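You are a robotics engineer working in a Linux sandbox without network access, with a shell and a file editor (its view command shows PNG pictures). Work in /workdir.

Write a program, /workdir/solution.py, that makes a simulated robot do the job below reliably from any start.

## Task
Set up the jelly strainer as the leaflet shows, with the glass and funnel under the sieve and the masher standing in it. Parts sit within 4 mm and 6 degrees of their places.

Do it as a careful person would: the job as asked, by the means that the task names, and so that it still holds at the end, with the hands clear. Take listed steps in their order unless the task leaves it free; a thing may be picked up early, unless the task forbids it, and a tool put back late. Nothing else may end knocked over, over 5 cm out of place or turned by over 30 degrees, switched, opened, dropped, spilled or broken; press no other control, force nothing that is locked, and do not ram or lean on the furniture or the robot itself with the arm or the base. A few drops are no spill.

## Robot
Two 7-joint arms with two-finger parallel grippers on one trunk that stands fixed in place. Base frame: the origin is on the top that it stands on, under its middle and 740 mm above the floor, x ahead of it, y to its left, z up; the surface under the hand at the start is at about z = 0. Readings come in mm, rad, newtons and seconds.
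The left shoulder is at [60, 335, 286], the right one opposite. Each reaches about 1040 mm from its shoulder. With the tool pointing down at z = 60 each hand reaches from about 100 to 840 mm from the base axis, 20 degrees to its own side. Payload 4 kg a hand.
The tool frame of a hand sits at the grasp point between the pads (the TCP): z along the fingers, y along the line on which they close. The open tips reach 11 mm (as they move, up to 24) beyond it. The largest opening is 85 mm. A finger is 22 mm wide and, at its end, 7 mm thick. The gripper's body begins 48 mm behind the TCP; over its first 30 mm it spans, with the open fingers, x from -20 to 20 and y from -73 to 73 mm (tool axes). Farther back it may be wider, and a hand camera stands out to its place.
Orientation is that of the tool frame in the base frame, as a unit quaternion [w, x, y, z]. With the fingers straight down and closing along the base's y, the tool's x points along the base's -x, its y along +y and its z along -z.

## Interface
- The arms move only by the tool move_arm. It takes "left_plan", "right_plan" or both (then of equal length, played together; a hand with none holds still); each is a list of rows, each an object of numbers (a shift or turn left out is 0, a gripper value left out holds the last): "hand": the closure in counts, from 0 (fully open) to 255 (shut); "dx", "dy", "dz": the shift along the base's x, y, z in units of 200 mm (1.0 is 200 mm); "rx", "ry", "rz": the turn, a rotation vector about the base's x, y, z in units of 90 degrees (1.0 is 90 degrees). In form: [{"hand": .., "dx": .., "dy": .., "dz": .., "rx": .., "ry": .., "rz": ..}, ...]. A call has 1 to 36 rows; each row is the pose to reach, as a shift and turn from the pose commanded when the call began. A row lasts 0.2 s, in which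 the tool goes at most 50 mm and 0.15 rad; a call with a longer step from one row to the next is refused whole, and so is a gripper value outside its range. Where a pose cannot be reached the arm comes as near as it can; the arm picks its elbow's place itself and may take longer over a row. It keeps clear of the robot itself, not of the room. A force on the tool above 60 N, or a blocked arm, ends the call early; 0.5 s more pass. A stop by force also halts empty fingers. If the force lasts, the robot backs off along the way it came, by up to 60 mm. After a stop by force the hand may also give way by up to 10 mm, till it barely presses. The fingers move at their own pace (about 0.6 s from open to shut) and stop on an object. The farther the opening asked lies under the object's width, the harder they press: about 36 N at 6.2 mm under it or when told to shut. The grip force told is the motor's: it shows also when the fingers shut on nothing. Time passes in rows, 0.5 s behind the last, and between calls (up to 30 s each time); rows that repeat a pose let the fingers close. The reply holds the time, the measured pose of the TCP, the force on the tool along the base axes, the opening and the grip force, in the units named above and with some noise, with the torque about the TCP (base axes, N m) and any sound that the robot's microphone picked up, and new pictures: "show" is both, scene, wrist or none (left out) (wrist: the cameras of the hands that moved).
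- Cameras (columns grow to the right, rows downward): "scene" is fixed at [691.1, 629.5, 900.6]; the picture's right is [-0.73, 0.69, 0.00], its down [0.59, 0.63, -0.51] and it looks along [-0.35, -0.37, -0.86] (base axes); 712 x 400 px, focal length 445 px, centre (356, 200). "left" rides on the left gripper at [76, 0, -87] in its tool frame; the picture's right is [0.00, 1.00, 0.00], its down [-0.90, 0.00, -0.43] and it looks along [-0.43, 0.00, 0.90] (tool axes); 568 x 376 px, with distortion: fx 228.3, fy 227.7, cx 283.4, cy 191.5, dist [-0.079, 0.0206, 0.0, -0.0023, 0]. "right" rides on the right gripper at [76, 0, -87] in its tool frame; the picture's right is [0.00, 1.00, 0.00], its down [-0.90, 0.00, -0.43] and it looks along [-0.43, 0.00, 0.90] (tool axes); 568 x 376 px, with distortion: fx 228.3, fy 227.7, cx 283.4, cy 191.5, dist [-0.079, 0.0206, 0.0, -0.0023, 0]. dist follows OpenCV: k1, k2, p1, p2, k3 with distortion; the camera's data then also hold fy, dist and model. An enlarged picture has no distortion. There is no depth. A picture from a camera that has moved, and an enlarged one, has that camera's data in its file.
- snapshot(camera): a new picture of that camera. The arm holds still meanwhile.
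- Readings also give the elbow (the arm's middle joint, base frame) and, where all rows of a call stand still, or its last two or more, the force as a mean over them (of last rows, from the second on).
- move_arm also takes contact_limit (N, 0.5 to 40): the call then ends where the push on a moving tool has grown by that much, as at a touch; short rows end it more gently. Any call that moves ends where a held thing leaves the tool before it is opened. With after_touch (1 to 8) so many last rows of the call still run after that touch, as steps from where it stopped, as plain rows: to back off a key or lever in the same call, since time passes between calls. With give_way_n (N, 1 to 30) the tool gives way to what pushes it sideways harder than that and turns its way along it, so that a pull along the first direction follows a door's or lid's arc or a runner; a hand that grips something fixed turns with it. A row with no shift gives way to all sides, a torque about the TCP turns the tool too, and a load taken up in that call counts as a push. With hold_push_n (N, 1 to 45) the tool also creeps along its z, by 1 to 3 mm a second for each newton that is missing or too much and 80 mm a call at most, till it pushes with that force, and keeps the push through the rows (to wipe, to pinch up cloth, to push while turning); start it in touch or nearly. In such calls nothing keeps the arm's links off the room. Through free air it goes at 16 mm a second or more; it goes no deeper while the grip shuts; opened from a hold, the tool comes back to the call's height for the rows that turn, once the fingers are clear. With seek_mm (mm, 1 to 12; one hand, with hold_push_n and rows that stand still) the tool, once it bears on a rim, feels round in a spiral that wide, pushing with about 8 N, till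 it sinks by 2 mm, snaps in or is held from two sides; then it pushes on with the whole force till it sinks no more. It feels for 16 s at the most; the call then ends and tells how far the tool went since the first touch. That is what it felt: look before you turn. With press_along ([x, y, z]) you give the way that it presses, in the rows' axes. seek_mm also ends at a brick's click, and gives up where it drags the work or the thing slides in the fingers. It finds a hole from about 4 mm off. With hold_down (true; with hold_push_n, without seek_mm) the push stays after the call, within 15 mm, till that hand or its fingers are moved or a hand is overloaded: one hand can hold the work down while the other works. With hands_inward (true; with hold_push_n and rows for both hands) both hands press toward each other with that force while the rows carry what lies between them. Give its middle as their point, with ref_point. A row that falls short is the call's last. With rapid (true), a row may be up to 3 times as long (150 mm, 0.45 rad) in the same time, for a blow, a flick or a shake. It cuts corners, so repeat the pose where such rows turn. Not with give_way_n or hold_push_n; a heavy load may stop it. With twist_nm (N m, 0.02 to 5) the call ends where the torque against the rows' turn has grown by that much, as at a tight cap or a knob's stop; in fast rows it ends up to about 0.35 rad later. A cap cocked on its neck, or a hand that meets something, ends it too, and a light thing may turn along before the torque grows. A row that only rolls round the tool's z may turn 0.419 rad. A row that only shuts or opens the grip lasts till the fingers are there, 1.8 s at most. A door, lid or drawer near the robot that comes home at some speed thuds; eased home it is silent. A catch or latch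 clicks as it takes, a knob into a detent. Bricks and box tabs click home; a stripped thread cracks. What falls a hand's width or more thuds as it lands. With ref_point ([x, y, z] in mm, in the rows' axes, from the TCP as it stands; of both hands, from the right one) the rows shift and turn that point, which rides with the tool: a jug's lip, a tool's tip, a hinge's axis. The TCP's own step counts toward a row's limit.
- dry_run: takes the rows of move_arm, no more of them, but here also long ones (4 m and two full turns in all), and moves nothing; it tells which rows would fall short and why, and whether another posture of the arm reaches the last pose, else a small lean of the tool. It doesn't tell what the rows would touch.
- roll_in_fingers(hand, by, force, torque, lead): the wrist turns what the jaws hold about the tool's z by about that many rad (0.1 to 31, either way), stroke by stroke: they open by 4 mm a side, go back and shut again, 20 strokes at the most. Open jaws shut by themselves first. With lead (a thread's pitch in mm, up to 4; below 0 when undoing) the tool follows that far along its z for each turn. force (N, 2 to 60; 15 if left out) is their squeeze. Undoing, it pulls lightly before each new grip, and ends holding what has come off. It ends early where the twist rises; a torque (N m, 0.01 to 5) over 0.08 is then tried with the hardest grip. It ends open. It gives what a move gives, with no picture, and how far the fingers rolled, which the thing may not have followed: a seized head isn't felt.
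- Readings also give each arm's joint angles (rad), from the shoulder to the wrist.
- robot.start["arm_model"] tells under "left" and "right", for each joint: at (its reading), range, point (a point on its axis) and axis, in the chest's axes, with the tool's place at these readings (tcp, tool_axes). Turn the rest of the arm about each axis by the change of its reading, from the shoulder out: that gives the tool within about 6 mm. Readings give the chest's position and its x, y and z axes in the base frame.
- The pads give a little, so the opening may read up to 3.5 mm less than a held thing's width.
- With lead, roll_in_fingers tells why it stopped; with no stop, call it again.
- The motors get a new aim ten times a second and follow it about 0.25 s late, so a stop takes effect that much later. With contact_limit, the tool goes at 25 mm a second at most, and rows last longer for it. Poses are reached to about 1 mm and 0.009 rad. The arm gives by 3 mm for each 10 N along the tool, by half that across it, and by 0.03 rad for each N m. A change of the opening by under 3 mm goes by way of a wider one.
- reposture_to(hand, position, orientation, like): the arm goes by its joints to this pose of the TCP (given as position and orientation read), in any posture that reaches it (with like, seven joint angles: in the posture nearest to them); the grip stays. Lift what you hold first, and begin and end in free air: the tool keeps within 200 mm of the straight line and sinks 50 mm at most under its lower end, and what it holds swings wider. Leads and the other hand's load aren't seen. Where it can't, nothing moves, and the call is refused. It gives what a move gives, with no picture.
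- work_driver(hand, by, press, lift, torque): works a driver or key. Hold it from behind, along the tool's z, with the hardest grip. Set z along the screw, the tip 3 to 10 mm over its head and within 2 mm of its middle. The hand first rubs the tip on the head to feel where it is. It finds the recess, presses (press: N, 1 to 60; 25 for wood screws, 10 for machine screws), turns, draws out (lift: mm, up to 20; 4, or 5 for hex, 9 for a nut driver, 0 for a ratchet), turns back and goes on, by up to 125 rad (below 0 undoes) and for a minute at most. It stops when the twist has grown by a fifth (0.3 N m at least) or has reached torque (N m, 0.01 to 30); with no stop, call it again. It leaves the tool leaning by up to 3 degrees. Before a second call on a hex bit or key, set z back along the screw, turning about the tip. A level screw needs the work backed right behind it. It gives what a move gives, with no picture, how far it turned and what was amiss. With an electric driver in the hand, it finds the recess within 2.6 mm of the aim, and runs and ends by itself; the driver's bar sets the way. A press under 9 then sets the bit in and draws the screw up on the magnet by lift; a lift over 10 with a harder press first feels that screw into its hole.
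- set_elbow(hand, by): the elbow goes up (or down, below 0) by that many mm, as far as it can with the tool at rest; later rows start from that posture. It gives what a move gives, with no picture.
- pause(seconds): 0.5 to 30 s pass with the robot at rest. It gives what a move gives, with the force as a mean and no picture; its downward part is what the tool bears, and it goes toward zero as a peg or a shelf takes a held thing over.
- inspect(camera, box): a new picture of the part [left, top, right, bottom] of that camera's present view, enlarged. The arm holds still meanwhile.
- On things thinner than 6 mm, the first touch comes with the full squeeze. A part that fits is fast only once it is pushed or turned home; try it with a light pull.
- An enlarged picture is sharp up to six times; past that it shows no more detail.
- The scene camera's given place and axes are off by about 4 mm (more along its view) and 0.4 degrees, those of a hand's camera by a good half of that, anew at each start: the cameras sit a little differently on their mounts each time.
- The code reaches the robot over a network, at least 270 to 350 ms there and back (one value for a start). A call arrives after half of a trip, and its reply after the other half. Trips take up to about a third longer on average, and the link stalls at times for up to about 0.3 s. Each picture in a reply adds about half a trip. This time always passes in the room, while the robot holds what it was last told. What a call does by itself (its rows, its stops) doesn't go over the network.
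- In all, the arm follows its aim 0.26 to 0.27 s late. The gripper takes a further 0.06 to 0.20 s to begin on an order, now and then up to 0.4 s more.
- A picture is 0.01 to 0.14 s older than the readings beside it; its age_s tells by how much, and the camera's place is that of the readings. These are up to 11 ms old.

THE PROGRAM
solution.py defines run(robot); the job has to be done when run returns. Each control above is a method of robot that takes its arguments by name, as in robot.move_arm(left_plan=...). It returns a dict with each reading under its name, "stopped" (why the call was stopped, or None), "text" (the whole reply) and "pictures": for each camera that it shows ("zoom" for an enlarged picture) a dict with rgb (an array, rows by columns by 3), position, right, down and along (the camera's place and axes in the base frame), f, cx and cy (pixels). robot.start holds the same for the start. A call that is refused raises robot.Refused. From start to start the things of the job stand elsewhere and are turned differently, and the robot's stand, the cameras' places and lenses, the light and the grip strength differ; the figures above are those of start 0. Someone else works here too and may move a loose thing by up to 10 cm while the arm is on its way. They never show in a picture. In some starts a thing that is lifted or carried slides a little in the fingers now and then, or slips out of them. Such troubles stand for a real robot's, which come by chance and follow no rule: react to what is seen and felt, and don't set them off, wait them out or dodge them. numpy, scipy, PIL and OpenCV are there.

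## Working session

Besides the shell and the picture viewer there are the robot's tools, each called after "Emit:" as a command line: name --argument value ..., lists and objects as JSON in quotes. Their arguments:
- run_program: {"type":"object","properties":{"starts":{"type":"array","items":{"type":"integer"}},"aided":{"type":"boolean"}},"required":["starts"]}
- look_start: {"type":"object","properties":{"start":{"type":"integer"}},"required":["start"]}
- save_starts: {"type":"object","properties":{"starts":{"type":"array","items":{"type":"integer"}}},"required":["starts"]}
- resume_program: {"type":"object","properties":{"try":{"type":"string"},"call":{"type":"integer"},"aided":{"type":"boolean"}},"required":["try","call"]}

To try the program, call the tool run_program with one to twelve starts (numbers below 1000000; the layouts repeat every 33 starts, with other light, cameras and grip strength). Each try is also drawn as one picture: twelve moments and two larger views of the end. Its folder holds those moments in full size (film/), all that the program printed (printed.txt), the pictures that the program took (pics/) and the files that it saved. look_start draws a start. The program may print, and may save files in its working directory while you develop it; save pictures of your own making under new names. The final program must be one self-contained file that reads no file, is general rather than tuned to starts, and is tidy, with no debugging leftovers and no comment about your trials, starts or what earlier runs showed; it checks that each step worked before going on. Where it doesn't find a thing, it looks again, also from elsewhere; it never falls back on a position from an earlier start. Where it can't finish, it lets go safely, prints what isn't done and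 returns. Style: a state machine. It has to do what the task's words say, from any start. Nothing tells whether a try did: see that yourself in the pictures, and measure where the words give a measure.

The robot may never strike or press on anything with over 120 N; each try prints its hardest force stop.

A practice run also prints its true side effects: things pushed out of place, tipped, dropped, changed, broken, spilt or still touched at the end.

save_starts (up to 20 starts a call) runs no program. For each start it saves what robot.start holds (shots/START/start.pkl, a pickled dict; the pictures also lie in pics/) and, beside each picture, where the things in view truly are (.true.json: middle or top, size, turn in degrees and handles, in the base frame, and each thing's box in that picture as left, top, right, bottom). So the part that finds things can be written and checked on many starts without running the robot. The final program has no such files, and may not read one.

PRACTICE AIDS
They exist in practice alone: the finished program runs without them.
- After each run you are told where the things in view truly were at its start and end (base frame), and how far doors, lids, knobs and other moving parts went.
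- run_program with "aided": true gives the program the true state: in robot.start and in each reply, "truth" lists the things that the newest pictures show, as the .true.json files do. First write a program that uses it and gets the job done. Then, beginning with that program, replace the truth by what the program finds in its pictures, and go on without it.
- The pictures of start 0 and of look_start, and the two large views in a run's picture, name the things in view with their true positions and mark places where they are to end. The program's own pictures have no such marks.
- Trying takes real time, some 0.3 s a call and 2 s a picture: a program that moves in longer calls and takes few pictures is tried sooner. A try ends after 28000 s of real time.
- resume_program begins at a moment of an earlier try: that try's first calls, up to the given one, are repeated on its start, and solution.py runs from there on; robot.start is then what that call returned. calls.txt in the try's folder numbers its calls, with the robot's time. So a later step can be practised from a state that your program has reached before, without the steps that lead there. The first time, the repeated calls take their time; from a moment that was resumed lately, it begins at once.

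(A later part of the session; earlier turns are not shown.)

```bash
cd /workdir; cat src/d_shapes.py src/e_fit.py src/f_find.py
```

```text
# ---------------------------------------------------------------- shapes

class Lathe:
    """A round solid. Its profile of (radius, height) runs outward, up and back inward."""

    def __init__(self, profile, at=(0, 0, 0)):
        self.at = np.array(at, float)
        self.r, self.z = np.array(profile, float).T
        self.dr, self.dz = np.diff(self.r), np.diff(self.z)
        self.dz[self.dz == 0] = 1e-3

    def shifted(self, by):
        return Lathe(np.c_[self.r, self.z], self.at + by)

    def outline(self, eye, spacing):
        """Points on the contours and sharp rims that face the eye, with their directions."""
        eye = eye - self.at
        far, bearing = np.hypot(*eye[:2]) + 1e-6, np.arctan2(eye[1], eye[0])
        limit = self.r[:-1] * self.dz + self.dr * (eye[2] - self.z[:-1])
        sharp = abs(wrap(np.diff(np.arctan2(self.dz, self.dr)))) > 42 * DEG
        points, directions = [np.zeros((0, 3))], [np.zeros((0, 3))]
        for i in range(1, len(self.dr)):
            count = int(np.clip(2 * np.pi * self.r[i] / spacing, 12, 72))
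            angles = np.linspace(0, 2 * np.pi, count, endpoint=False)
            lower, upper = (self.dz[j] * far * np.cos(angles) > limit[j] for j in (i - 1, i))
            angles = bearing + angles[lower | upper if sharp[i - 1] else lower != upper]
            points.append(self.r[i] * heading(angles) + self.z[i] * UP)
            directions.append(heading(angles + np.pi / 2))
        for i in np.flatnonzero(abs(limit) < abs(self.dz) * far):
            for angle in bearing + np.array([-1, 1]) * np.arccos(limit[i] / (self.dz[i] * far)):
                start = self.r[i] * heading(angle) + self.z[i] * UP
                line = along_line(start, self.dr[i] * heading(angle) + self.dz[i] * UP, eye, spacing)
                points.append(line[0])
                directions.append(line[1])
        return np.concatenate(points) + self.at, np.concatenate(directions)

    def hides(self, points, eye):
        start, ray = (points - self.at)[..., None], unit(eye - points)[..., None]
        level, climb = self.r[:-1] * self.dz + self.dr * (start[:, 2] - self.z[:-1]), self.dr * ray[:, 2]
        a = self.dz ** 2 * (ray[:, :2] ** 2).sum(1) - climb ** 2 + 1e-12
        b = self.dz ** 2 * (ray[:, :2] * start[:, :2]).sum(1) - climb * level
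        c = self.dz ** 2 * (start[:, :2] ** 2).sum(1) - level ** 2
        root = np.sqrt(np.maximum(b * b - a * c, 0))
        distance = np.array([root - b, -root - b]) / a
        share = (start[:, 2] + distance * ray[:, 2] - self.z[:-1]) / self.dz
        crossed = (root > 1e-3 * self.dz ** 2) & (distance > 1) & (share > 0) & (share < 1)
        return crossed.any((0, 2))


class Brick:
    """A box between two corners."""

    def __init__(self, low, high):
        self.bounds = np.sort(np.array([low, high], float), axis=0)

    def outline(self, eye, spacing):
        facing, lines = np.array([eye < self.bounds[0], eye > self.bounds[1]]), []
        for along, a, b in ((0, 1, 2), (1, 2, 0), (2, 0, 1)):
            for i, j in ((0, 0), (0, 1), (1, 0), (1, 1)):
                if facing[i, a] or facing[j, b]:
                    start = self.bounds[0].copy()
                    start[[a, b]] = self.bounds[i, a], self.bounds[j, b]
                    span = np.eye(3)[along] * (self.bounds[1] - self.bounds[0])
                    lines.append(along_line(start, span, eye, spacing))
        return tuple(np.concatenate(column) for column in zip(*lines))

    def hides(self, points, eye):
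        distances = (self.bounds[:, None] - points) / (unit(eye - points) + 1e-12)
        return np.maximum(distances.min(0).max(1), 0) + 1 < distances.max(0).min(1)


class Wires:
    """Straight edges, each given by its two ends."""

    def __init__(self, ends):
        self.ends = np.array(ends, float)

    def outline(self, eye, spacing):
        lines = [along_line(start, end - start, eye, spacing / 2) for start, end in self.ends]
        return tuple(np.concatenate(column) for column in zip(*lines))

    def hides(self, points, eye):
        return np.zeros(len(points), bool)


def along_line(start, span, eye, spacing):
    count = int(np.clip(np.linalg.norm(np.cross(span, unit(eye - start - span / 2))) / spacing + 0.5, 0, 30))
    return start + (np.arange(count)[:, None] + 0.5) / max(count, 1) * span, np.tile(unit(span), (count, 1))


def ring(radius, height, count=12):
    return radius * heading(np.arange(count) * 2 * np.pi / count) + height * UP


@dataclass(frozen=True, eq=False, repr=False)
class Kind:
    """What one kind of thing looks like."""
    name: str
    pieces: list        # its solids
    radius: float
    height: float
    tint: str           # its colour, as a key of TINTS
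    body: np.ndarray    # points that show that colour
    around: np.ndarray  # points that do not
    period: float = 0   # the turn after which it looks the same; 0 if it is round
    lying: float = 0    # the lean at which it rests on its side; 0 if it does not

    @property
    def middle(self):
        return self.height / 2 * UP

    def hull(self, margin=0.0):
        return np.r_[ring(self.radius + margin, -margin / 2), ring(self.radius + margin, self.height + margin / 2)]

    @cached_property
    def skin(self):
        """Points all over a thing that is made of round solids."""
        rings = [piece.at + ring(r, z, 4 * int(r / 16 + 1)) for piece in self.pieces
                 for r0, z0, dr, dz in zip(piece.r, piece.z, piece.dr, piece.dz) if dz > 0.1
                 for r, z in np.linspace((r0, z0), (r0 + dr, z0 + dz), int(dz / 20) + 2)]
        return np.unique(np.concatenate(rings).round(1), axis=0)

    def resting(self, lean):
        """Its pose on the table at this lean, with its middle over the origin."""
        pose = frame(axes=Rotation.from_rotvec((0, lean, 0)).as_matrix()) @ frame(-self.middle)
        return frame(-place(pose, self.skin)[:, 2].min() * UP) @ pose

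    def on_its_side(self):
        """Points that show its colour when it lies on its side, and points that do not."""
        pose, steps = self.resting(self.lying), np.arange(-126, 127, 14)
        grid = table_grid(steps, steps).reshape(-1, 3) + place(pose, self.middle)
        apart = np.linalg.norm(grid[:, None, :2] - place(pose, self.skin)[:, :2], axis=-1).min(1)
        core = self.middle + (self.skin[::len(self.skin) // 60 * 2 + 1] - self.middle) * (0.5, 0.5, 0.85)
        return place(pose, core), grid[(apart > 16) & (apart < 30)]


TRIPOD = ring(70, 0, 3)
BLOCK_HOLES = np.array([(-50, 0, 8), (0, 0, 8), (50, 0, 8)], float)
FOOT_PLATE, SOCKET_TOP, LEG_SHOULDER = 13.0, 47.0, 178.0
FUNNEL_LEDGE, SIEVE_FLANGE, SIEVE_FLOOR = 14.0, 69.0, 3.8

FOOT = Kind(
    "foot",
    [Lathe([(0, 0), (86, 0), (86, 10), (0, 10)])]
    + [Lathe([(11.5, 13), (11.5, SOCKET_TOP), (6, SOCKET_TOP), (6, 13)], at) for at in TRIPOD],
    86, 47, "blue", np.r_[ring(20, 10, 6), ring(50, 10), ring(76, 10)], ring(105, 0), 120 * DEG)
HOOP = Kind(
    "hoop",
    [Lathe([(52, 0), (56, 0), (56, 16), (49, 16), (49, 0), (52, 0)])]
    + [Lathe([(11, 0), (11, 10), (4.6, 10), (4.6, 0)], at) for at in TRIPOD],
    81, 16, "blue", ring(52.5, 15, 24), np.r_[ring(25, 0), ring(95, 0, 6)], 120 * DEG)
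FUNNEL = Kind(
    "funnel",
    [Lathe([(19, 0), (21, 0), (21, 14), (27, 14), (40, 36), (40, 46), (37, 46), (37, 36), (18.2, 15),
            (17.5, 0), (19, 0)])],
    40, 46, "red", np.r_[ring(33, 46), ring(22, 46, 6)], ring(70, 25), lying=62 * DEG)
GLASS = Kind(
    "glass",
    [Lathe([(0, 0), (26, 0), (28, 4), (28, 62), (25.5, 71), (25.5, 78), (22.5, 78), (22.5, 70), (25, 4)])],
    28, 78, "white", np.r_[ring(19, 15, 6), ring(20, 42, 6), ring(21, 72, 8)], ring(62, 39), lying=90 * DEG)
SIEVE = Kind(
    "sieve",
    [Lathe([(0, 0), (25, 0), (44, 52), (48, 69), (55, 69), (55, 72), (48, 72), (48, 84), (45, 84), (45, 69),
            (41.5, 52), (22.3, 3.5), (0, 3.5)])],
    55, 84, "grey", np.r_[ring(39, 84), ring(20, 84, 6)], ring(85, 50), lying=67 * DEG)
MASHER = Kind(
    "masher",
    [Lathe([(0, 0), (21, 0), (24, 21), (21.5, 38), (11, 59), (11, 96), (15, 106.5), (15, 116), (8, 122),
            (0, 122)])],
    24, 122, "beech", np.r_[ring(16, 22, 8), ring(5, 60, 3), ring(5, 85, 3), ring(8, 110, 3)], ring(50, 10),
    lying=95 * DEG)
LEG = Kind(
    "leg",
    [Lathe([(0, 0), (4.6, 0), (6, 2), (6, LEG_SHOULDER), (4, LEG_SHOULDER), (4, 191), (1.5, 197),
            (0, 197)])],
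    6, 197, "white", np.linspace((0, 0, 5), (0, 0, 175), 18), ring(20, 90), lying=90 * DEG)
BLOCK = Kind(
    "leg block", [Brick((-80, -35, 0), (80, 35, 38))],
    88, 38, "brown", corners((-70, -35, 0, 35, 70), (-25, 0, 25), (38,)),
    np.r_[corners((-60, 0, 60), (-62, 62), (19,)), corners((-105, 105), (-15, 15), (19,))], np.pi)
SHEET = np.array([(-210, -95, 3), (210, -95, 3), (210, 52, 264), (-210, 52, 264)], float)
LEAFLET = Kind(
    "leaflet", [Wires(np.stack([SHEET, np.roll(SHEET, 1, axis=0)], 1))],
    230, 265, "paper", np.linspace(np.linspace((-190, -86, 20), (190, -86, 20), 7),
                                   np.linspace((-190, 38, 240), (190, 38, 240), 7), 4).reshape(-1, 3),
    np.r_[corners((-180, -90, 0, 90, 180), (-120,), (0,)), corners((-240, 240), (-100, -60), (0,))], 2 * np.pi)
QUINCE = Kind("quince", [], 48, 92, "yellow", np.r_[ring(24, 42), ring(8, 60, 3)], ring(75, 42))

# ---------------------------------------------------------------- fitting shapes to pictures

EDGE_CHANNELS = np.array([[1.5, -1.5, 0], [0, -1.5, 1.5], [1 / 3, 1 / 3, 1 / 3]], np.float32)


def nudged(pose, pivot, change):
    """The pose shifted along and turned about the axes of the pivot frame."""
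    move = frame(change[:3], Rotation.from_rotvec(change[3:]).as_matrix())
    return pivot @ move @ np.linalg.inv(pivot) @ pose


def visible_outline(view, pieces, pose, others, step=4.0):
    """The outline's points in sight, about step pixels apart, and their directions."""
    eye = view.camera[:3, 3]
    local_eye = place(np.linalg.inv(pose), eye)
    spacing = step * np.linalg.norm(local_eye) / view.picture["f"]
    points, directions = (np.concatenate(column) for column in
                          zip(*(piece.outline(local_eye, spacing) for piece in pieces)))
    points, directions = place(pose, points), directions @ pose[:3, :3].T
    seen = view.sample(view.unhidden, view.project(points)[None])[0] > 0.5
    for solids, where in [(pieces, pose)] + list(others):
        inverse = np.linalg.inv(where)
        for solid in solids:
            seen &= ~solid.hides(place(inverse, points), place(inverse, eye))
    return points[seen], directions[seen]


def edges_across(view, points, directions, pivot, reach):
    """For each outline point: how it moves across itself with the pose, and the edges on that line."""
    pixels = view.project(points)
    normals = unit(view.project(points + 0.1 * directions) - pixels)[:, ::-1] * (1, -1)
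    axes = pivot[:3, :3].T
    motions = np.concatenate([np.broadcast_to(axes[:, None], (3,) + points.shape),
                              np.cross(axes[:, None], points - pivot[:3, 3])])
    slopes = ((view.project(points + 1e-3 * motions) - pixels) * normals).sum(-1).T / 1e-3
    line = pixels[:, None] + np.arange(-reach - 2, reach + 3)[:, None] * normals[:, None]
    colours = view.sample(view.smooth, line) @ EDGE_CHANNELS.T
    contrast = np.linalg.norm(colours[:, 2:] - colours[:, :-2], axis=-1)
    before, here, after = contrast[:, :-2], contrast[:, 1:-1], contrast[:, 2:]
    peak = (here > before) & (here >= after) & (view.sample(view.unhidden, line)[:, 2:-2] > 0.5)
    nearby = cv2.dilate(here, np.ones((1, 9), np.uint8))
    faint = 0.06 * colours[:, 2:-2, 2] + 1
    strength = peak * here ** 2 / (here ** 2 + faint ** 2) * np.sqrt(here / (nearby + 1e-9))
    offsets = np.arange(-reach, reach + 1) + peak * 0.5 * (after - before) / (2 * here - before - after + 1e-9)
    return slopes, strength, offsets


@dataclass
class Fit:
    pose: np.ndarray
    match: float = 0.0  # the share of the outline in sight that lies on edges
    points: int = 0


def fit_outline(views, pieces, guess, spread, pivot=None, others=()):
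    """The pose near the guess at which the outline lies best on the pictures' edges.

    The spread tells how far off the guess may be, along and about the axes of the pivot.
    """
    pivot, spread = guess if pivot is None else pivot, np.array(spread, float)
    change = np.zeros(6)

    def measure(reach):
        pose, found = nudged(guess, pivot, change * spread), []
        moved_pivot = pivot @ frame((change * spread)[:3])
        for view in views:
            points, directions = visible_outline(view, pieces, pose, others)
            if len(points) >= 8:
                found.append(edges_across(view, points, directions, moved_pivot, reach))
        if not found:
            raise Setback("nothing of it is in sight")
        slopes, strength, offsets = (np.concatenate(column) for column in zip(*found))
        return slopes * spread, strength, offsets

    dice, reach = np.random.default_rng(0), 70
    trials = dice.uniform(-1.8, 1.8, (300 * np.count_nonzero(spread), 6)) * (spread > 0)
    trials *= np.linspace(0, 1, len(trials))[:, None] ** 0.25
    try:
        for blur in (4.0, 2.0, 1.0):
            slopes, strength, _ = measure(reach)
            blur = np.clip(0.15 * (trials @ slopes.T).std(), 0.8, blur)
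            field = np.exp(grey_dilation(np.log(strength + 1e-4), mode="nearest",
                                         structure=-0.5 * (np.arange(-10, 11)[None] / blur) ** 2))
            for _ in range(np.count_nonzero(spread) - 1):
                columns = np.clip(((trials - change) @ slopes.T).round().astype(int) + reach, 0, 2 * reach)
                scores = field[np.arange(len(slopes)), columns].mean(1) - 0.006 * (trials ** 2).sum(1)
                elite = trials[np.argsort(-scores)[:len(trials) // 20]]
                a, b, c = elite[dice.integers(len(elite), size=(3, len(trials) - len(elite)))]
                trials = np.r_[elite, a + dice.uniform(0, 0.9, (len(a), 1)) * (b - c)]
            change = elite[0]
        for width in (2.0, 1.4, 1.0, 1.0):
            slopes, strength, offsets = measure(6)
            weights = strength * np.exp(-0.5 * (offsets / width) ** 2)
            best = np.arange(len(slopes)), weights.argmax(1)
            weighted = slopes.T * weights[best] / 4
            change = change + np.linalg.solve(weighted @ slopes + np.eye(6), weighted @ offsets[best] - change)
    except Setback:
        return Fit(guess)
    return Fit(nudged(guess, pivot, change * spread), float(weights[best].mean()), len(slopes))


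def fit_held(view, kind, guess):
    """The pose of a part in the fingers, where it may have slid down or swung."""
    best = fit_outline([view], kind.pieces, guess, (1, 0.7, 0.5, 0.005, 0.01, 0.01), view.tool)
    bar = best.match + 0.06
    for drop, swing in product((0, 7, 14, 21), (0, 0.2, -0.2)):
        start = frame(-drop * UP) @ nudged(guess, view.tool, np.array([0, 0, 0, 0, swing, 0]))
        fit = fit_outline([view], kind.pieces, start, (3.5, 1, 3, 0.02, 0.07, 0.03), view.tool)
        if fit.match > bar and fit.points > 0.7 * best.points:
            best, bar = fit, fit.match
    return best


def fit_fallen(views, kind, guess, others=()):
    """The pose of a part that may stand or lie in any way near the guess."""
    def fit(start, shift, swing):
        spread = (shift, shift, shift * (1 + kind.height / 200), swing, swing, kind.period * swing)
        return fit_outline(views, kind.pieces, start, spread, start @ frame(kind.middle), others)

    spot = upright(*place(guess, kind.middle)[:2], 4, yaw_of(guess))
    attitudes = [(lean, turn) for lean in (0, np.pi) for turn in np.arange(0, kind.period or 0.1, 40 * DEG)]
    attitudes += [(kind.lying, turn) for turn in np.arange(12) * 30 * DEG if kind.lying]
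    starts = [guess] + [spot @ upright(0, 0, 0, turn) @ kind.resting(lean) for lean, turn in attitudes]
    rough = sorted((fit(start, 7, 0.15) for start in starts), key=lambda one: one.match)
    return max((fit(fit(one.pose, 5, 0.08).pose, 2, 0.03) for one in rough[-4:]), key=lambda one: one.match)


def calibrate(views, mount, guess):
    """The camera's true mount and the foot's pose, from views of the foot from several sides."""
    fits = [fit_outline([view], FOOT.pieces, guess, (4, 4, 3, 0.01, 0.01, 0.03)) for view in views]
    marks = np.r_[TRIPOD + SOCKET_TOP * UP, ring(60, FOOT_PLATE, 3) * (-1, -1, 1)]
    seen = [view.project(place(fit.pose, marks)) for view, fit in zip(views, fits)]
    spread = np.array([3, 3, 3, 0.006, 0.006, 0.006, 30, 30, 0.3])

    def unpack(values):
        x, y, yaw = (values * spread)[6:]
        return nudged(mount, mount, (values * spread)[:6]), guess @ upright(x, y, 0, yaw)

    def misses(values):
        trial_mount, foot = unpack(values)
        pixels = [View(view.picture, view.tool @ trial_mount).project(place(foot, marks)) for view in views]
        return np.r_[np.ravel(np.subtract(pixels, seen)), 0.5 * values]

    solution = least_squares(misses, np.zeros(9))
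    return unpack(solution.x) + (np.sqrt(np.mean(solution.fun ** 2)),)

# ---------------------------------------------------------------- finding things on the table

# Lower and upper bounds of redness, blueness and brightness, counted from the table's own.
TINTS = {
    "table": ((-0.06, -0.1, -0.7), (0.07, 0.07, 0.5)),
    "blue": ((-9, 0.33, -9), (-0.24, 9, 9)),
    "red": ((0.45, -9, -9), (9, 9, 9)),
    "white": ((-0.3, 0.07, -0.2), (-0.06, 0.33, 9)),
    "grey": ((-0.27, 0.16, -1.5), (-0.08, 0.4, 0.2)),
    "beech": ((0.032, -0.26, -9), (0.22, -0.02, 9)),
    "brown": ((0.055, -0.12, -9), (0.3, 0.12, -0.1)),
    "paper": ((-0.17, 0.0, -9), (-0.035, 0.22, 0.1)),
    "yellow": ((-0.2, -9, -9), (0.15, -0.27, 9)),
}
CELL = 5.0
TABLE = table_grid(np.arange(-220, 900, CELL), np.arange(-900, 900, CELL))


def tinted(colours, tint):
    low, high = np.array(TINTS[tint], np.float32)
    if tint == "beech":  # shade alone makes the table nearly as red
        colours = colours + colours[..., 2:] * np.array([0.125, 0, 0], np.float32)
    inside = np.minimum(colours - low, high - colours) / np.array([0.04, 0.04, 0.2], np.float32)
    return np.clip(inside + 0.5, 0, 1).prod(-1)


class Survey:
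    """What a set of wide views tells about where things stand."""

    def __init__(self, views):
        self.views, self.layers = views, {}

    def layer(self, tint, height):
        """For each place at this height: the share of the views that show the tint there."""
        if (tint, height) not in self.layers:
            votes, voters = 0.0, 0.2
            for view in self.views:
                pixels = view.project(TABLE + height * UP)
                seen = view.sample(view.unhidden, pixels)
                votes = votes + seen * view.sample(tinted(view.colour - view.table_colour, tint), pixels)
                voters = voters + seen
            self.layers[tint, height] = votes / voters
        return self.layers[tint, height]

    @cached_property
    def wood(self):
        return cv2.morphologyEx(np.uint8(self.layer("table", 0) > 0.4), cv2.MORPH_OPEN, np.ones((5, 5), np.uint8))

    @cached_property
    def inland(self):
        """How far each place lies inside the hull of the largest stretch of table top."""
        stretches = cv2.findContours(self.wood, cv2.RETR_EXTERNAL, cv2.CHAIN_APPROX_SIMPLE)[0]
        if not stretches:
            raise Setback("the table is not in sight")
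        top = cv2.fillConvexPoly(0 * self.wood, cv2.convexHull(max(stretches, key=cv2.contourArea)), 1)
        return CELL * cv2.distanceTransform(top, cv2.DIST_L2, 3)

    @property
    def bare(self):
        """How far the bare table top reaches round each place."""
        wood = cv2.morphologyEx(self.wood, cv2.MORPH_CLOSE, np.ones((21, 21), np.uint8))
        return np.minimum(CELL * cv2.distanceTransform(wood, cv2.DIST_L2, 3), self.inland - 40)

    def share(self, tint, points):
        return np.mean([np.roll(self.layer(tint, 20 * round(z / 20)), (-round(x / CELL), -round(y / CELL)), (0, 1))
                        for x, y, z in points], axis=0)

    def candidates(self, kind, taken, count, lying=False):
        """The places, outside the taken ones, where the colours look most like this kind."""
        body, around = kind.on_its_side() if lying else (kind.body, kind.around)
        period = np.pi if lying else kind.period
        yaws = np.arange(0, period, 7.5 * DEG) if period >= np.pi else [0.0]
        stances = [upright(0, 0, height, yaw) for yaw in yaws for height in ((0, 15) if lying else (0,))]
        scores = np.array([self.share(kind.tint, place(stance, body))
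                           - self.share(kind.tint, place(stance, around)) for stance in stances])
        best = scores.max(0) * (kind is LEAFLET or self.inland > 0.7 * kind.radius)
        best[clearance(taken, TABLE[:, :, None] + (40 if lying else 5) * UP, 0) < np.clip(kind.radius - 10, 5, 20)] = 0
        for _ in range(count):
            cell = np.unravel_index(best.argmax(), best.shape)
            if best[cell] < 0.15:
                break
            pose = frame(TABLE[cell]) @ stances[scores[:, cell[0], cell[1]].argmax()]
            yield pose @ kind.resting(kind.lying) if lying else pose, best[cell]
            best[np.linalg.norm(TABLE - TABLE[cell], axis=-1) < 60] = 0

    def nearest_views(self, kind, guess):
        """The three views that show a thing best."""
        def merit(view):
            seen = view.sample(view.unhidden, view.project(place(guess, kind.body))[None]).mean()
            return seen ** 2 / np.linalg.norm(view.camera[:3, 3] - guess[:3, 3])

        return sorted(self.views, key=merit)[-3:]

    def confirm(self, kind, guess):
        """The mean of an upright outline's fits in the views that show the place best."""
        spread = (6 + kind.radius / 25,) * 2 + (0, 0, 0, 24 / kind.radius if kind.period >= np.pi else kind.period / 3.4)
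        fits = [fit_outline([view], kind.pieces, guess, spread) for view in self.nearest_views(kind, guess)]
        fits = sorted((fit for fit in fits if fit.points), key=lambda fit: fit.match * np.sqrt(fit.points))
        if not fits:
            return Fit(guess)
        match = np.average([fit.match for fit in fits], weights=[fit.points for fit in fits])
        return Fit(fits[-1].pose, match, fits[-1].points)

    def fits(self, kind, taken, hints, others):
        """Fits at the likely places, and how well the colour speaks for each.

        Without hints the thing stands on the table; with them, it may be there or lie anywhere.
        """
        guesses = [] if kind is LEG else list(self.candidates(kind, taken, 8 if kind is LEAFLET else 3))
        if hints is None:
            return [(self.confirm(kind, guess), colour) for guess, colour in guesses]
        guesses = guesses[:2] + [(hint, 0.5) for hint in hints]
        if kind.lying:
            guesses += self.candidates(kind, taken, 3, lying=True)
        return [(fit_fallen(self.nearest_views(kind, guess), kind, guess, others), colour) for guess, colour in guesses]

    def find(self, kind, taken, doubted, hints, others):
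        """The likeliest pose of this kind, or None. Each doubt about a place halves its rating."""
        best, best_rating = None, 0.01
        for fit, colour in self.fits(kind, taken, hints, others):
            rating = colour * fit.match ** 2 / 2 ** sum(gap(fit.pose, pose) < 25 for pose in doubted)
            if rating > best_rating:
                best, best_rating = fit.pose, rating
        return best

    def wall(self, outward):
        """How far to this side the table meets a wall; infinite if none is in sight."""
        strip = table_grid(np.arange(120, 450, CELL), outward * np.arange(200, 1000, CELL))
        seen = warm = wood = np.zeros(strip.shape[:2], bool)
        for view in self.views:
            pixels = view.project(strip)
            shown = view.sample(view.unhidden, pixels) > 0.5
            colour = view.sample(view.colour, pixels) - view.table_colour
            seen, warm = seen | shown, warm | shown & (colour[..., 0] > -0.045)
            wood = wood | shown & (tinted(colour, "table") > 0.5)
        seen, warm, wood = (cells.sum(0).reshape(-1, 4).mean(1) * CELL for cells in (seen, warm, wood))
        bands = np.flatnonzero(seen >= 100)
        last_warm, last_wood = (bands[some[bands] > 0.1 * seen[bands]].max(initial=-1) for some in (warm, wood))
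        return 200 + 4 * CELL * (last_wood + 1) if (bands > last_warm).sum() >= 3 else np.inf
```

```bash
cd /workdir; cat src/g_bench.py src/h_plan.py
```

```text
# ---------------------------------------------------------------- the leaflet's steps

STEEPEST = 58 * DEG  # the tool's greatest tilt from straight down


@dataclass(frozen=True, eq=False)
class Grip:
    """Where the pads take a part."""
    heights: tuple       # on the part, the best first
    widths: tuple        # between which the opening reads while they hold it
    opening: float       # on the way there and away
    beyond: float = 0.0  # how far beyond the TCP they touch
    radius: float = 0.0  # of the rim that they pinch; 0 if they span the part

    def frames(self, part):
        """The frames, in the part's own, that the tool may have."""
        tilts = np.array([12, 24, 34] + [45, 56, 73, 90, 107, 124, 135] * int(toppled(part))) * DEG
        sides = (90 * DEG, -90 * DEG) if self.radius else (90 * DEG,)
        for height, tilt, side in product(self.heights, np.r_[0, tilts, -tilts], sides):
            height += 7 * abs(np.sin(tilt)) * bool(self.radius) * np.sign(np.cos(tilt))
            yield tool_frame([-self.radius, 0, height, side, tilt, 0]) @ frame(-self.beyond * UP)

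    def takes(self, kind, part, hold):
        """The tool's poses for this frame that close on a level line and keep off the ground."""
        skin, poses = place(part, kind.skin), []
        for tool in (pose @ hold for pose in alike(kind, part)):
            if -tool[2, 2] > np.cos(STEEPEST) and abs(tool[2, 1]) < 0.22:
                apart = np.linalg.norm(skin[:, :2] - place(tool, self.beyond * UP)[:2], axis=1)
                ground = skin[apart < kind.radius + 20, 2].min()
                half = self.widths[0] / 2 + 8
                tips = place(tool, corners((-11, 11), (-half, half), (tip_reach(np.mean(self.widths)),)))
                poses.append(raised(tool_pose(tool), max(ground * (ground > 4) + 1.2 - tips[:, 2].min(), 0)))
        return np.reshape(poses, (-1, 6))


GRIPS = {  # for a part that stands, and for one that has fallen over
    GLASS: (Grip((50,), (44, 59), 80), Grip((42,), (44, 59), 68, 11)),
    FUNNEL: (Grip((41,), (72, 83), 85, -10), Grip((41,), (72, 83), 85)),
    LEG: (Grip((160,), (6, 15), 36), Grip((105, 135, 165, 60), (6, 15), 24, 15)),
    HOOP: (Grip((9.5,), (3, 12), 28, 17, 52.5),) * 2,
    SIEVE: (Grip((79.5,), (2, 10), 22, 19, 46.5),) * 2,
    MASHER: (Grip((108,), (18, 33), 55), Grip((78,), (18, 33), 40, 10)),
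}


def grip_for(kind, part):
    return GRIPS[kind][int(toppled(part))]


@dataclass(frozen=True, eq=False)
class Step:
    kind: Kind
    seat: np.ndarray     # where its underside belongs, in the foot's frame
    depth: float         # how far it goes in
    inside: Kind = None  # the part on which it is centred

    @property
    def lift(self):
        """How far the part has to rise to come free."""
        return 48 if self.kind is LEG else 20


GLASS_SEAT = FOOT_PLATE * UP
FUNNEL_SEAT = GLASS_SEAT + (GLASS.height - FUNNEL_LEDGE) * UP
HOOP_SEAT = (FOOT_PLATE + LEG_SHOULDER) * UP
SIEVE_SEAT = HOOP_SEAT + (HOOP.height - SIEVE_FLANGE) * UP
STEPS = [
    Step(GLASS, GLASS_SEAT, SOCKET_TOP - FOOT_PLATE),
    Step(FUNNEL, FUNNEL_SEAT, FUNNEL_LEDGE, GLASS),
    *(Step(LEG, socket + FOOT_PLATE * UP, SOCKET_TOP - FOOT_PLATE) for socket in TRIPOD),
    Step(HOOP, HOOP_SEAT, LEG.height - LEG_SHOULDER),
    Step(SIEVE, SIEVE_SEAT, SIEVE_FLANGE + 4, HOOP),
    Step(MASHER, SIEVE_SEAT + SIEVE_FLOOR * UP, SIEVE.height - SIEVE_FLOOR, SIEVE),
]


def alike(kind, pose):
    """The poses in which a thing of this kind looks as it does in the given one."""
    if toppled(pose) and not kind.period:  # begin with its y axis level
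        pose = pose @ upright(0, 0, 0, np.arctan2(pose[2, 1], pose[2, 0]))
    return [pose @ upright(0, 0, 0, turn) for turn in np.arange(0, 2 * np.pi - 0.01, kind.period or 15 * DEG)]


@dataclass(frozen=True, eq=False)
class Seat:
    """A place in which a part is to stand."""
    kind: Kind
    pose: np.ndarray
    depth: float

    def puttings(self, tool, held):
        """The tool's poses that would put the held part there."""
        pose = self.pose if self.kind.period else upright(*self.pose[:3, 3], yaw_of(tool @ held))
        tools = [one @ np.linalg.inv(held) for one in alike(self.kind, pose)]
        return np.reshape([tool_pose(one) for one in tools if -one[2, 2] > np.cos(STEEPEST + 0.2)], (-1, 6))


class Clearing(Seat):
    """A bare place on which a part is to be laid on its side, so that it can be gripped anew."""

    def puttings(self, tool, held):
        def miss(pitch):
            part = tool_frame([0, 0, 0, 0, pitch, 0]) @ held
            return abs(lean_of(part) - (self.kind.lying or 48 * DEG)) + 0.05 * abs(pitch)

        best, poses = min(np.linspace(-STEEPEST, STEEPEST, 59), key=miss), []
        for pitch in {best, np.clip(best, -46 * DEG, 46 * DEG)}:
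            tool = tool_frame([0, 0, 0, tool_pose(tool)[3], pitch, 0])
            under = np.r_[place(tool @ held, self.kind.middle)[:2], place(tool @ held, self.kind.skin)[:, 2].min()]
            poses += [tool_pose(self.pose @ upright(0, 0, 0, turn) @ frame(-under) @ tool)
                      for turn in np.arange(24) * 15 * DEG] * int(miss(pitch) < 24 * DEG)
        return np.reshape(poses, (-1, 6))


class Bench:
    """What is known of the things on the table."""

    def __init__(self):
        self.poses = {}                       # of the things that stand by themselves, by kind
        self.doubted = defaultdict(list)      # where a closer look did not show a kind
        self.upset = {}                       # the kinds that may have fallen, and where to look first
        self.stocked = list(BLOCK_HOLES)      # the holes of the block that hold a leg
        self.chosen = None                    # the hole of the leg that is being fetched
        self.built = {}                       # for each step done, its part's place in the foot's frame
        self.quinces, self.walls, self.bare = [], [], None

    def wanted(self):
        """The kinds that have to be found, the plainest first."""
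        needed = {FOOT, *self.upset, *(step.kind for step in STEPS if step not in self.built and step.kind is not LEG)}
        return [kind for kind in (FOOT, HOOP, FUNNEL, BLOCK, SIEVE, GLASS, MASHER, LEG)
                if kind in needed or kind is BLOCK and self.stocked]

    def doubt(self, kind):
        """Notes that a thing was not found as it was expected."""
        if kind in self.poses:
            self.doubted[kind].append(self.poses[kind])
        if kind not in (FOOT, BLOCK, LEG):
            self.upset.setdefault(kind, [])

    def take_stock(self, survey, columns, in_hand):
        """Finds everything anew. Returns the kinds that are missing."""
        if LEG not in self.upset and self.poses.pop(LEG, None) is not None:
            self.stocked.append(self.chosen)
        taken = MAST[:1] + columns
        self.bare = np.minimum(survey.bare, clearance(taken, TABLE[:, :, None], 30))
        self.quinces = [Slab(pose, QUINCE.height, radius=QUINCE.radius)
                        for pose, colour in survey.candidates(QUINCE, taken, 4) if colour > 0.4]
        missing = []
        for kind in sorted(self.wanted() + [LEAFLET], key=lambda one: one in self.upset):
            if kind is in_hand:
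                continue
            pose = survey.find(kind, taken + self.quinces, self.doubted[kind], self.upset.get(kind), self.fixtures())
            if pose is not None:
                if kind in (FOOT, BLOCK) and kind in self.poses:
                    pose = min(alike(kind, pose), key=lambda one: abs(wrap(yaw_of(one) - yaw_of(self.poses[kind]))))
                self.poses[kind] = pose
                taken = taken + self.solids(kind)
            elif kind is not LEAFLET:
                missing.append(kind)
        self.walls = []
        for outward in (1, -1):
            beyond = [outward * pose[1, 3] + 250 for kind, pose in self.poses.items() if kind not in self.upset]
            distance = max(survey.wall(outward), *beyond, 0)
            if np.isfinite(distance):
                self.walls += [Slab(upright(0, outward * (distance + 200)), 2000, (2000, 200)),
                               Slab(upright(0, outward * distance, 600), 1400, (2000, 130))]
        return missing

    def solids(self, kind):
        pose = self.poses[kind]
        if kind is LEAFLET:
            slope = Rotation.from_rotvec((-np.arctan2(*(SHEET[2] - SHEET[1])[1:]), 0, 0)).as_matrix()
            return [Slab(pose @ frame((0, SHEET[0, 1], 0), slope), 305, (225, 6)),
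                    Slab(pose @ upright(0, 70), kind.height, (225, 30))]
        if kind is BLOCK:
            return [Slab(pose, kind.height, (80, 35))] + [
                Slab(pose @ frame(hole), LEG.height, radius=LEG.radius) for hole in self.stocked]
        if kind is FOOT:
            return ([Slab(pose, FOOT_PLATE, radius=kind.radius)]
                    + [Slab(pose @ frame(socket), SOCKET_TOP, radius=12) for socket in TRIPOD]
                    + [Slab(pose @ frame(at), step.kind.height, radius=min(step.kind.radius, 56))
                       for step, at in self.built.items()])
        if kind is HOOP:
            return [Slab(pose @ frame(piece.at), piece.z.max(), radius=piece.r.max()) for piece in kind.pieces]
        return [Slab(pose, kind.height, radius=kind.radius)]

    def obstacles(self, but=None):
        return MAST + self.walls + self.quinces + [
            solid for kind in self.poses if kind is not but for solid in self.solids(kind)]

    def built_pieces(self):
        return [piece.shifted(at) for step, at in self.built.items() for piece in step.kind.pieces]

    def fixtures(self):
        """The stand and the leg block as they are now: their pieces, and their poses."""
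        pieces = {FOOT: FOOT.pieces + self.built_pieces(),
                  BLOCK: BLOCK.pieces + [LEG.pieces[0].shifted(hole) for hole in self.stocked]}
        return [(pieces[kind], self.poses[kind]) for kind in pieces if kind in self.poses]

    def next_part(self, kind):
        """The pose of the part to be taken; of legs, the one in the block nearest to the foot."""
        if kind is LEG and LEG not in self.poses and LEG not in self.upset:
            self.stocked.sort(key=lambda hole: gap(self.poses[BLOCK] @ frame(hole), self.poses[FOOT]))
            self.chosen = self.stocked.pop(0)
            self.poses[LEG] = self.poses[BLOCK] @ frame(self.chosen)
        if kind not in self.poses:
            raise Lost(f"the {kind.name} has not been found")
        return self.poses[kind]

    def seat(self, step):
        """Where a step's part belongs."""
        centres = [at for done, at in self.built.items() if done.kind is step.inside] or [step.seat]
        return Seat(step.kind, self.poses[FOOT] @ upright(*centres[0][:2], step.seat[2]), step.depth)

    def clearing(self, kind, near):
        """The roomiest place about the given point."""
        room = np.minimum(self.bare + 20, clearance(self.obstacles(but=kind), TABLE[:, :, None], 0))
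        merit = np.minimum(room, 170) - 0.25 * np.linalg.norm(TABLE - near, axis=-1)
        return Clearing(kind, frame(TABLE[np.unravel_index(merit.argmax(), merit.shape)]), 0)


# ---------------------------------------------------------------- planning for both arms

CARRY_HEIGHT = 130.0  # of the finger tips or the load over the table
HOVER = 28.0          # of a part over what it goes into


class Team:
    """The two arms at the bench: where they can go, and how."""

    def __init__(self, robot, bench):
        self.bench, self.arms = bench, [Arm(robot, side) for side in ("left", "right")]
        self.first_views = [arm.view(arm.lens) for arm in self.arms]
        self.free = [arm for arm in self.arms  # an arm close to a wall stays still
                     if Survey(self.first_views).wall(arm.outward) > abs(arm.chain.shoulder[1]) + 210]

    def other(self, arm):
        return self.arms[arm is self.arms[0]]

    def obstacles(self, arm):
        other = self.other(arm)
        return self.bench.obstacles() + other.chain.rods(other.joints)

    @staticmethod
    def way(arm, joints, start, goals, balls, obstacles, sink=0.0):
        """The number of the first goal that has a clear way, and that way; or None."""
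        for number, goal in enumerate(goals):
            poses = arm.chain.route(joints, start, goal, balls, obstacles, balls[:, 2].max() + CARRY_HEIGHT, sink)
            if poses is not None:
                return number, poses
        return None

    def travel(self, arm, goals, sink=0.0, detour=True):
        """Goes to the first of the goals that has a clear way, and returns its number.

        If none has, it goes by way of a resting pose, where it takes a plainer posture.
        """
        balls, obstacles = arm.balls(), self.obstacles(arm)
        arm.raise_elbow(balls, obstacles)
        found = self.way(arm, arm.joints, arm.pose, goals, balls, obstacles, sink)
        if not found and detour and len(goals):
            self.travel(arm, self.rests(arm, [frame(goals[0][:3])]), detour=False)
            arm.unwind(balls, obstacles)
            return self.travel(arm, goals, sink, detour=False)
        trouble = arm.glide(found[1]) if found else f"the {arm.side} arm has no clear way"
        if trouble:
            raise Setback(trouble)
        arm.raise_elbow(balls, obstacles)
        return found[0]

    def rests(self, arm, work):
        """The arm's resting poses: first those that keep well away from the places of work."""
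        rests = arm.rests[np.isfinite(arm.chain.strain(arm.rests, [0], arm.balls(), self.bench.walls))]
        away = np.min([np.linalg.norm(rests[:, :2] - pose[:2, 3], axis=1) for pose in work], axis=0)
        return rests[np.argsort(-np.minimum(away, 320), kind="stable")] if arm in self.free else []

    def park(self, arm, work):
        rests = self.rests(arm, work)
        if len(rests) and np.linalg.norm(rests[0, :3] - arm.pose[:3]) > 10:
            self.travel(arm, rests)

    def face(self, arm, point, before_camera, used=()):
        """Brings the point to that place before the camera, if it can from a side not yet used."""
        poses = np.array([(0, 0, 0, yaw, pitch, 0) for yaw in np.arange(0, 360, 20) * DEG
                          for pitch in np.array([-10, 5, 20, 35]) * DEG])
        poses[:, :3] = point - tool_axes(poses) @ place(arm.mount, before_camera)
        cost = arm.chain.strain(poses, [-15, 0], arm.balls(), self.obstacles(arm)) + 100 * abs(poses[:, 4] - 0.2)
        for view in used:
            cost += 200 * np.exp(-wrap(poses[:, 3] - tool_pose(view.tool)[3]) ** 2 / 3)
        goals = cheapest(poses, cost, 6)
        if len(goals):
            self.travel(arm, goals)
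            arm.rest()
        return len(goals) > 0

    @staticmethod
    def hovers(arm, starts, seat, held, balls, obstacles):
        """The tool's poses with the part over its seat, and what each costs from each of the starts."""
        poses = arm.chain.unwound(seat.puttings(tool_frame(starts[0]), held))
        rises = [0, max(seat.depth + HOVER, CARRY_HEIGHT - seat.pose[2, 3])]
        strain = arm.chain.strain(poses, rises, balls, obstacles) if len(poses) else 0
        if isinstance(seat, Clearing):  # crosswise to the arm, it can be gripped from either end
            strain = strain + 400 * np.cos(poses[:, 3] - arm.chain.bearing(poses)) ** 2
        twist = abs(arm.chain.unwound(starts)[:, 3, None] - poses[:, 3])
        return raised(poses, seat.depth + HOVER), strain + 20 * twist + tilting(poses)

    def picks(self, arm, step, part, seat):
        """The cost of taking the part to a seat with this arm, and the best frames to grip it in."""
        other = self.other(arm)
        rests = self.rests(other, [part, seat.pose])
        parked = other.chain.posture(rests)[0][0] if len(rests) else other.joints
        obstacles = self.bench.obstacles(but=step.kind) + other.chain.rods(parked)
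        grip = grip_for(step.kind, part)
        balls, takes, costs = hand_balls(grip.opening), np.zeros((0, 6)), np.zeros(0)
        for number, hold in enumerate(grip.frames(part)):
            poses = grip.takes(step.kind, part, hold)
            if len(poses):
                putting = self.hovers(arm, poses, seat, np.linalg.inv(hold), balls, obstacles)[1].min(1, initial=np.inf)
                taking = arm.chain.strain(poses, [0, 70, CARRY_HEIGHT], balls, obstacles)
                takes, costs = np.r_[takes, poses], np.r_[costs, taking + putting + tilting(poses) + 3 * number]
        good = []
        for number in cheapest(np.arange(len(takes)), costs, 12):
            held, start = np.linalg.inv(tool_frame(takes[number])) @ part, raised(takes[[number]], step.lift)
            hovers, strains = self.hovers(arm, start, seat, held, balls, obstacles)
            loaded = np.r_[balls, load_balls(step.kind, held)] + (0, 0, 0, 6)
            if self.way(arm, arm.chain.posture(start)[0][0], start[0], cheapest(hovers, strains[0], 3), loaded, obstacles):
                good.append(number)
            if len(good) == 3:
                break
        stretch = 0.4 * max(gap(part, frame(arm.chain.shoulder)) - 450, 0)
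        return costs[good].min(initial=np.inf) + stretch, [tool_frame(pose) for pose in takes[good]]

    def assign(self, step, part, favourite):
        """The best arm for a part, its frames to grip it in, and where it is to take it; or None.

        A fallen part that cannot go straight to its seat goes to a clearing first.
        """
        arms = [arm for arm in self.free if arm.calibrated]
        plans = [[(arm, self.bench.seat(step)) for arm in arms]]
        if toppled(part):
            plans.append([(arm, self.bench.clearing(step.kind, (380, 150 * arm.outward, 0))) for arm in arms])
        for plan in plans:
            options = [(*self.picks(arm, step, part, seat), arm, seat) for arm, seat in plan]
            if any(option[1] for option in options):
                _, tools, arm, seat = min(options, key=lambda option: option[0] + 40 * (option[2] is not favourite))
                return arm, tools, seat
        return None


def tilting(poses):
    return 150 * abs(poses[:, 4]) + 450 * poses[:, 4] ** 2


def cheapest(things, costs, count):
    order = np.argsort(costs)[:count]
    return things[order[np.isfinite(costs[order])]]
```

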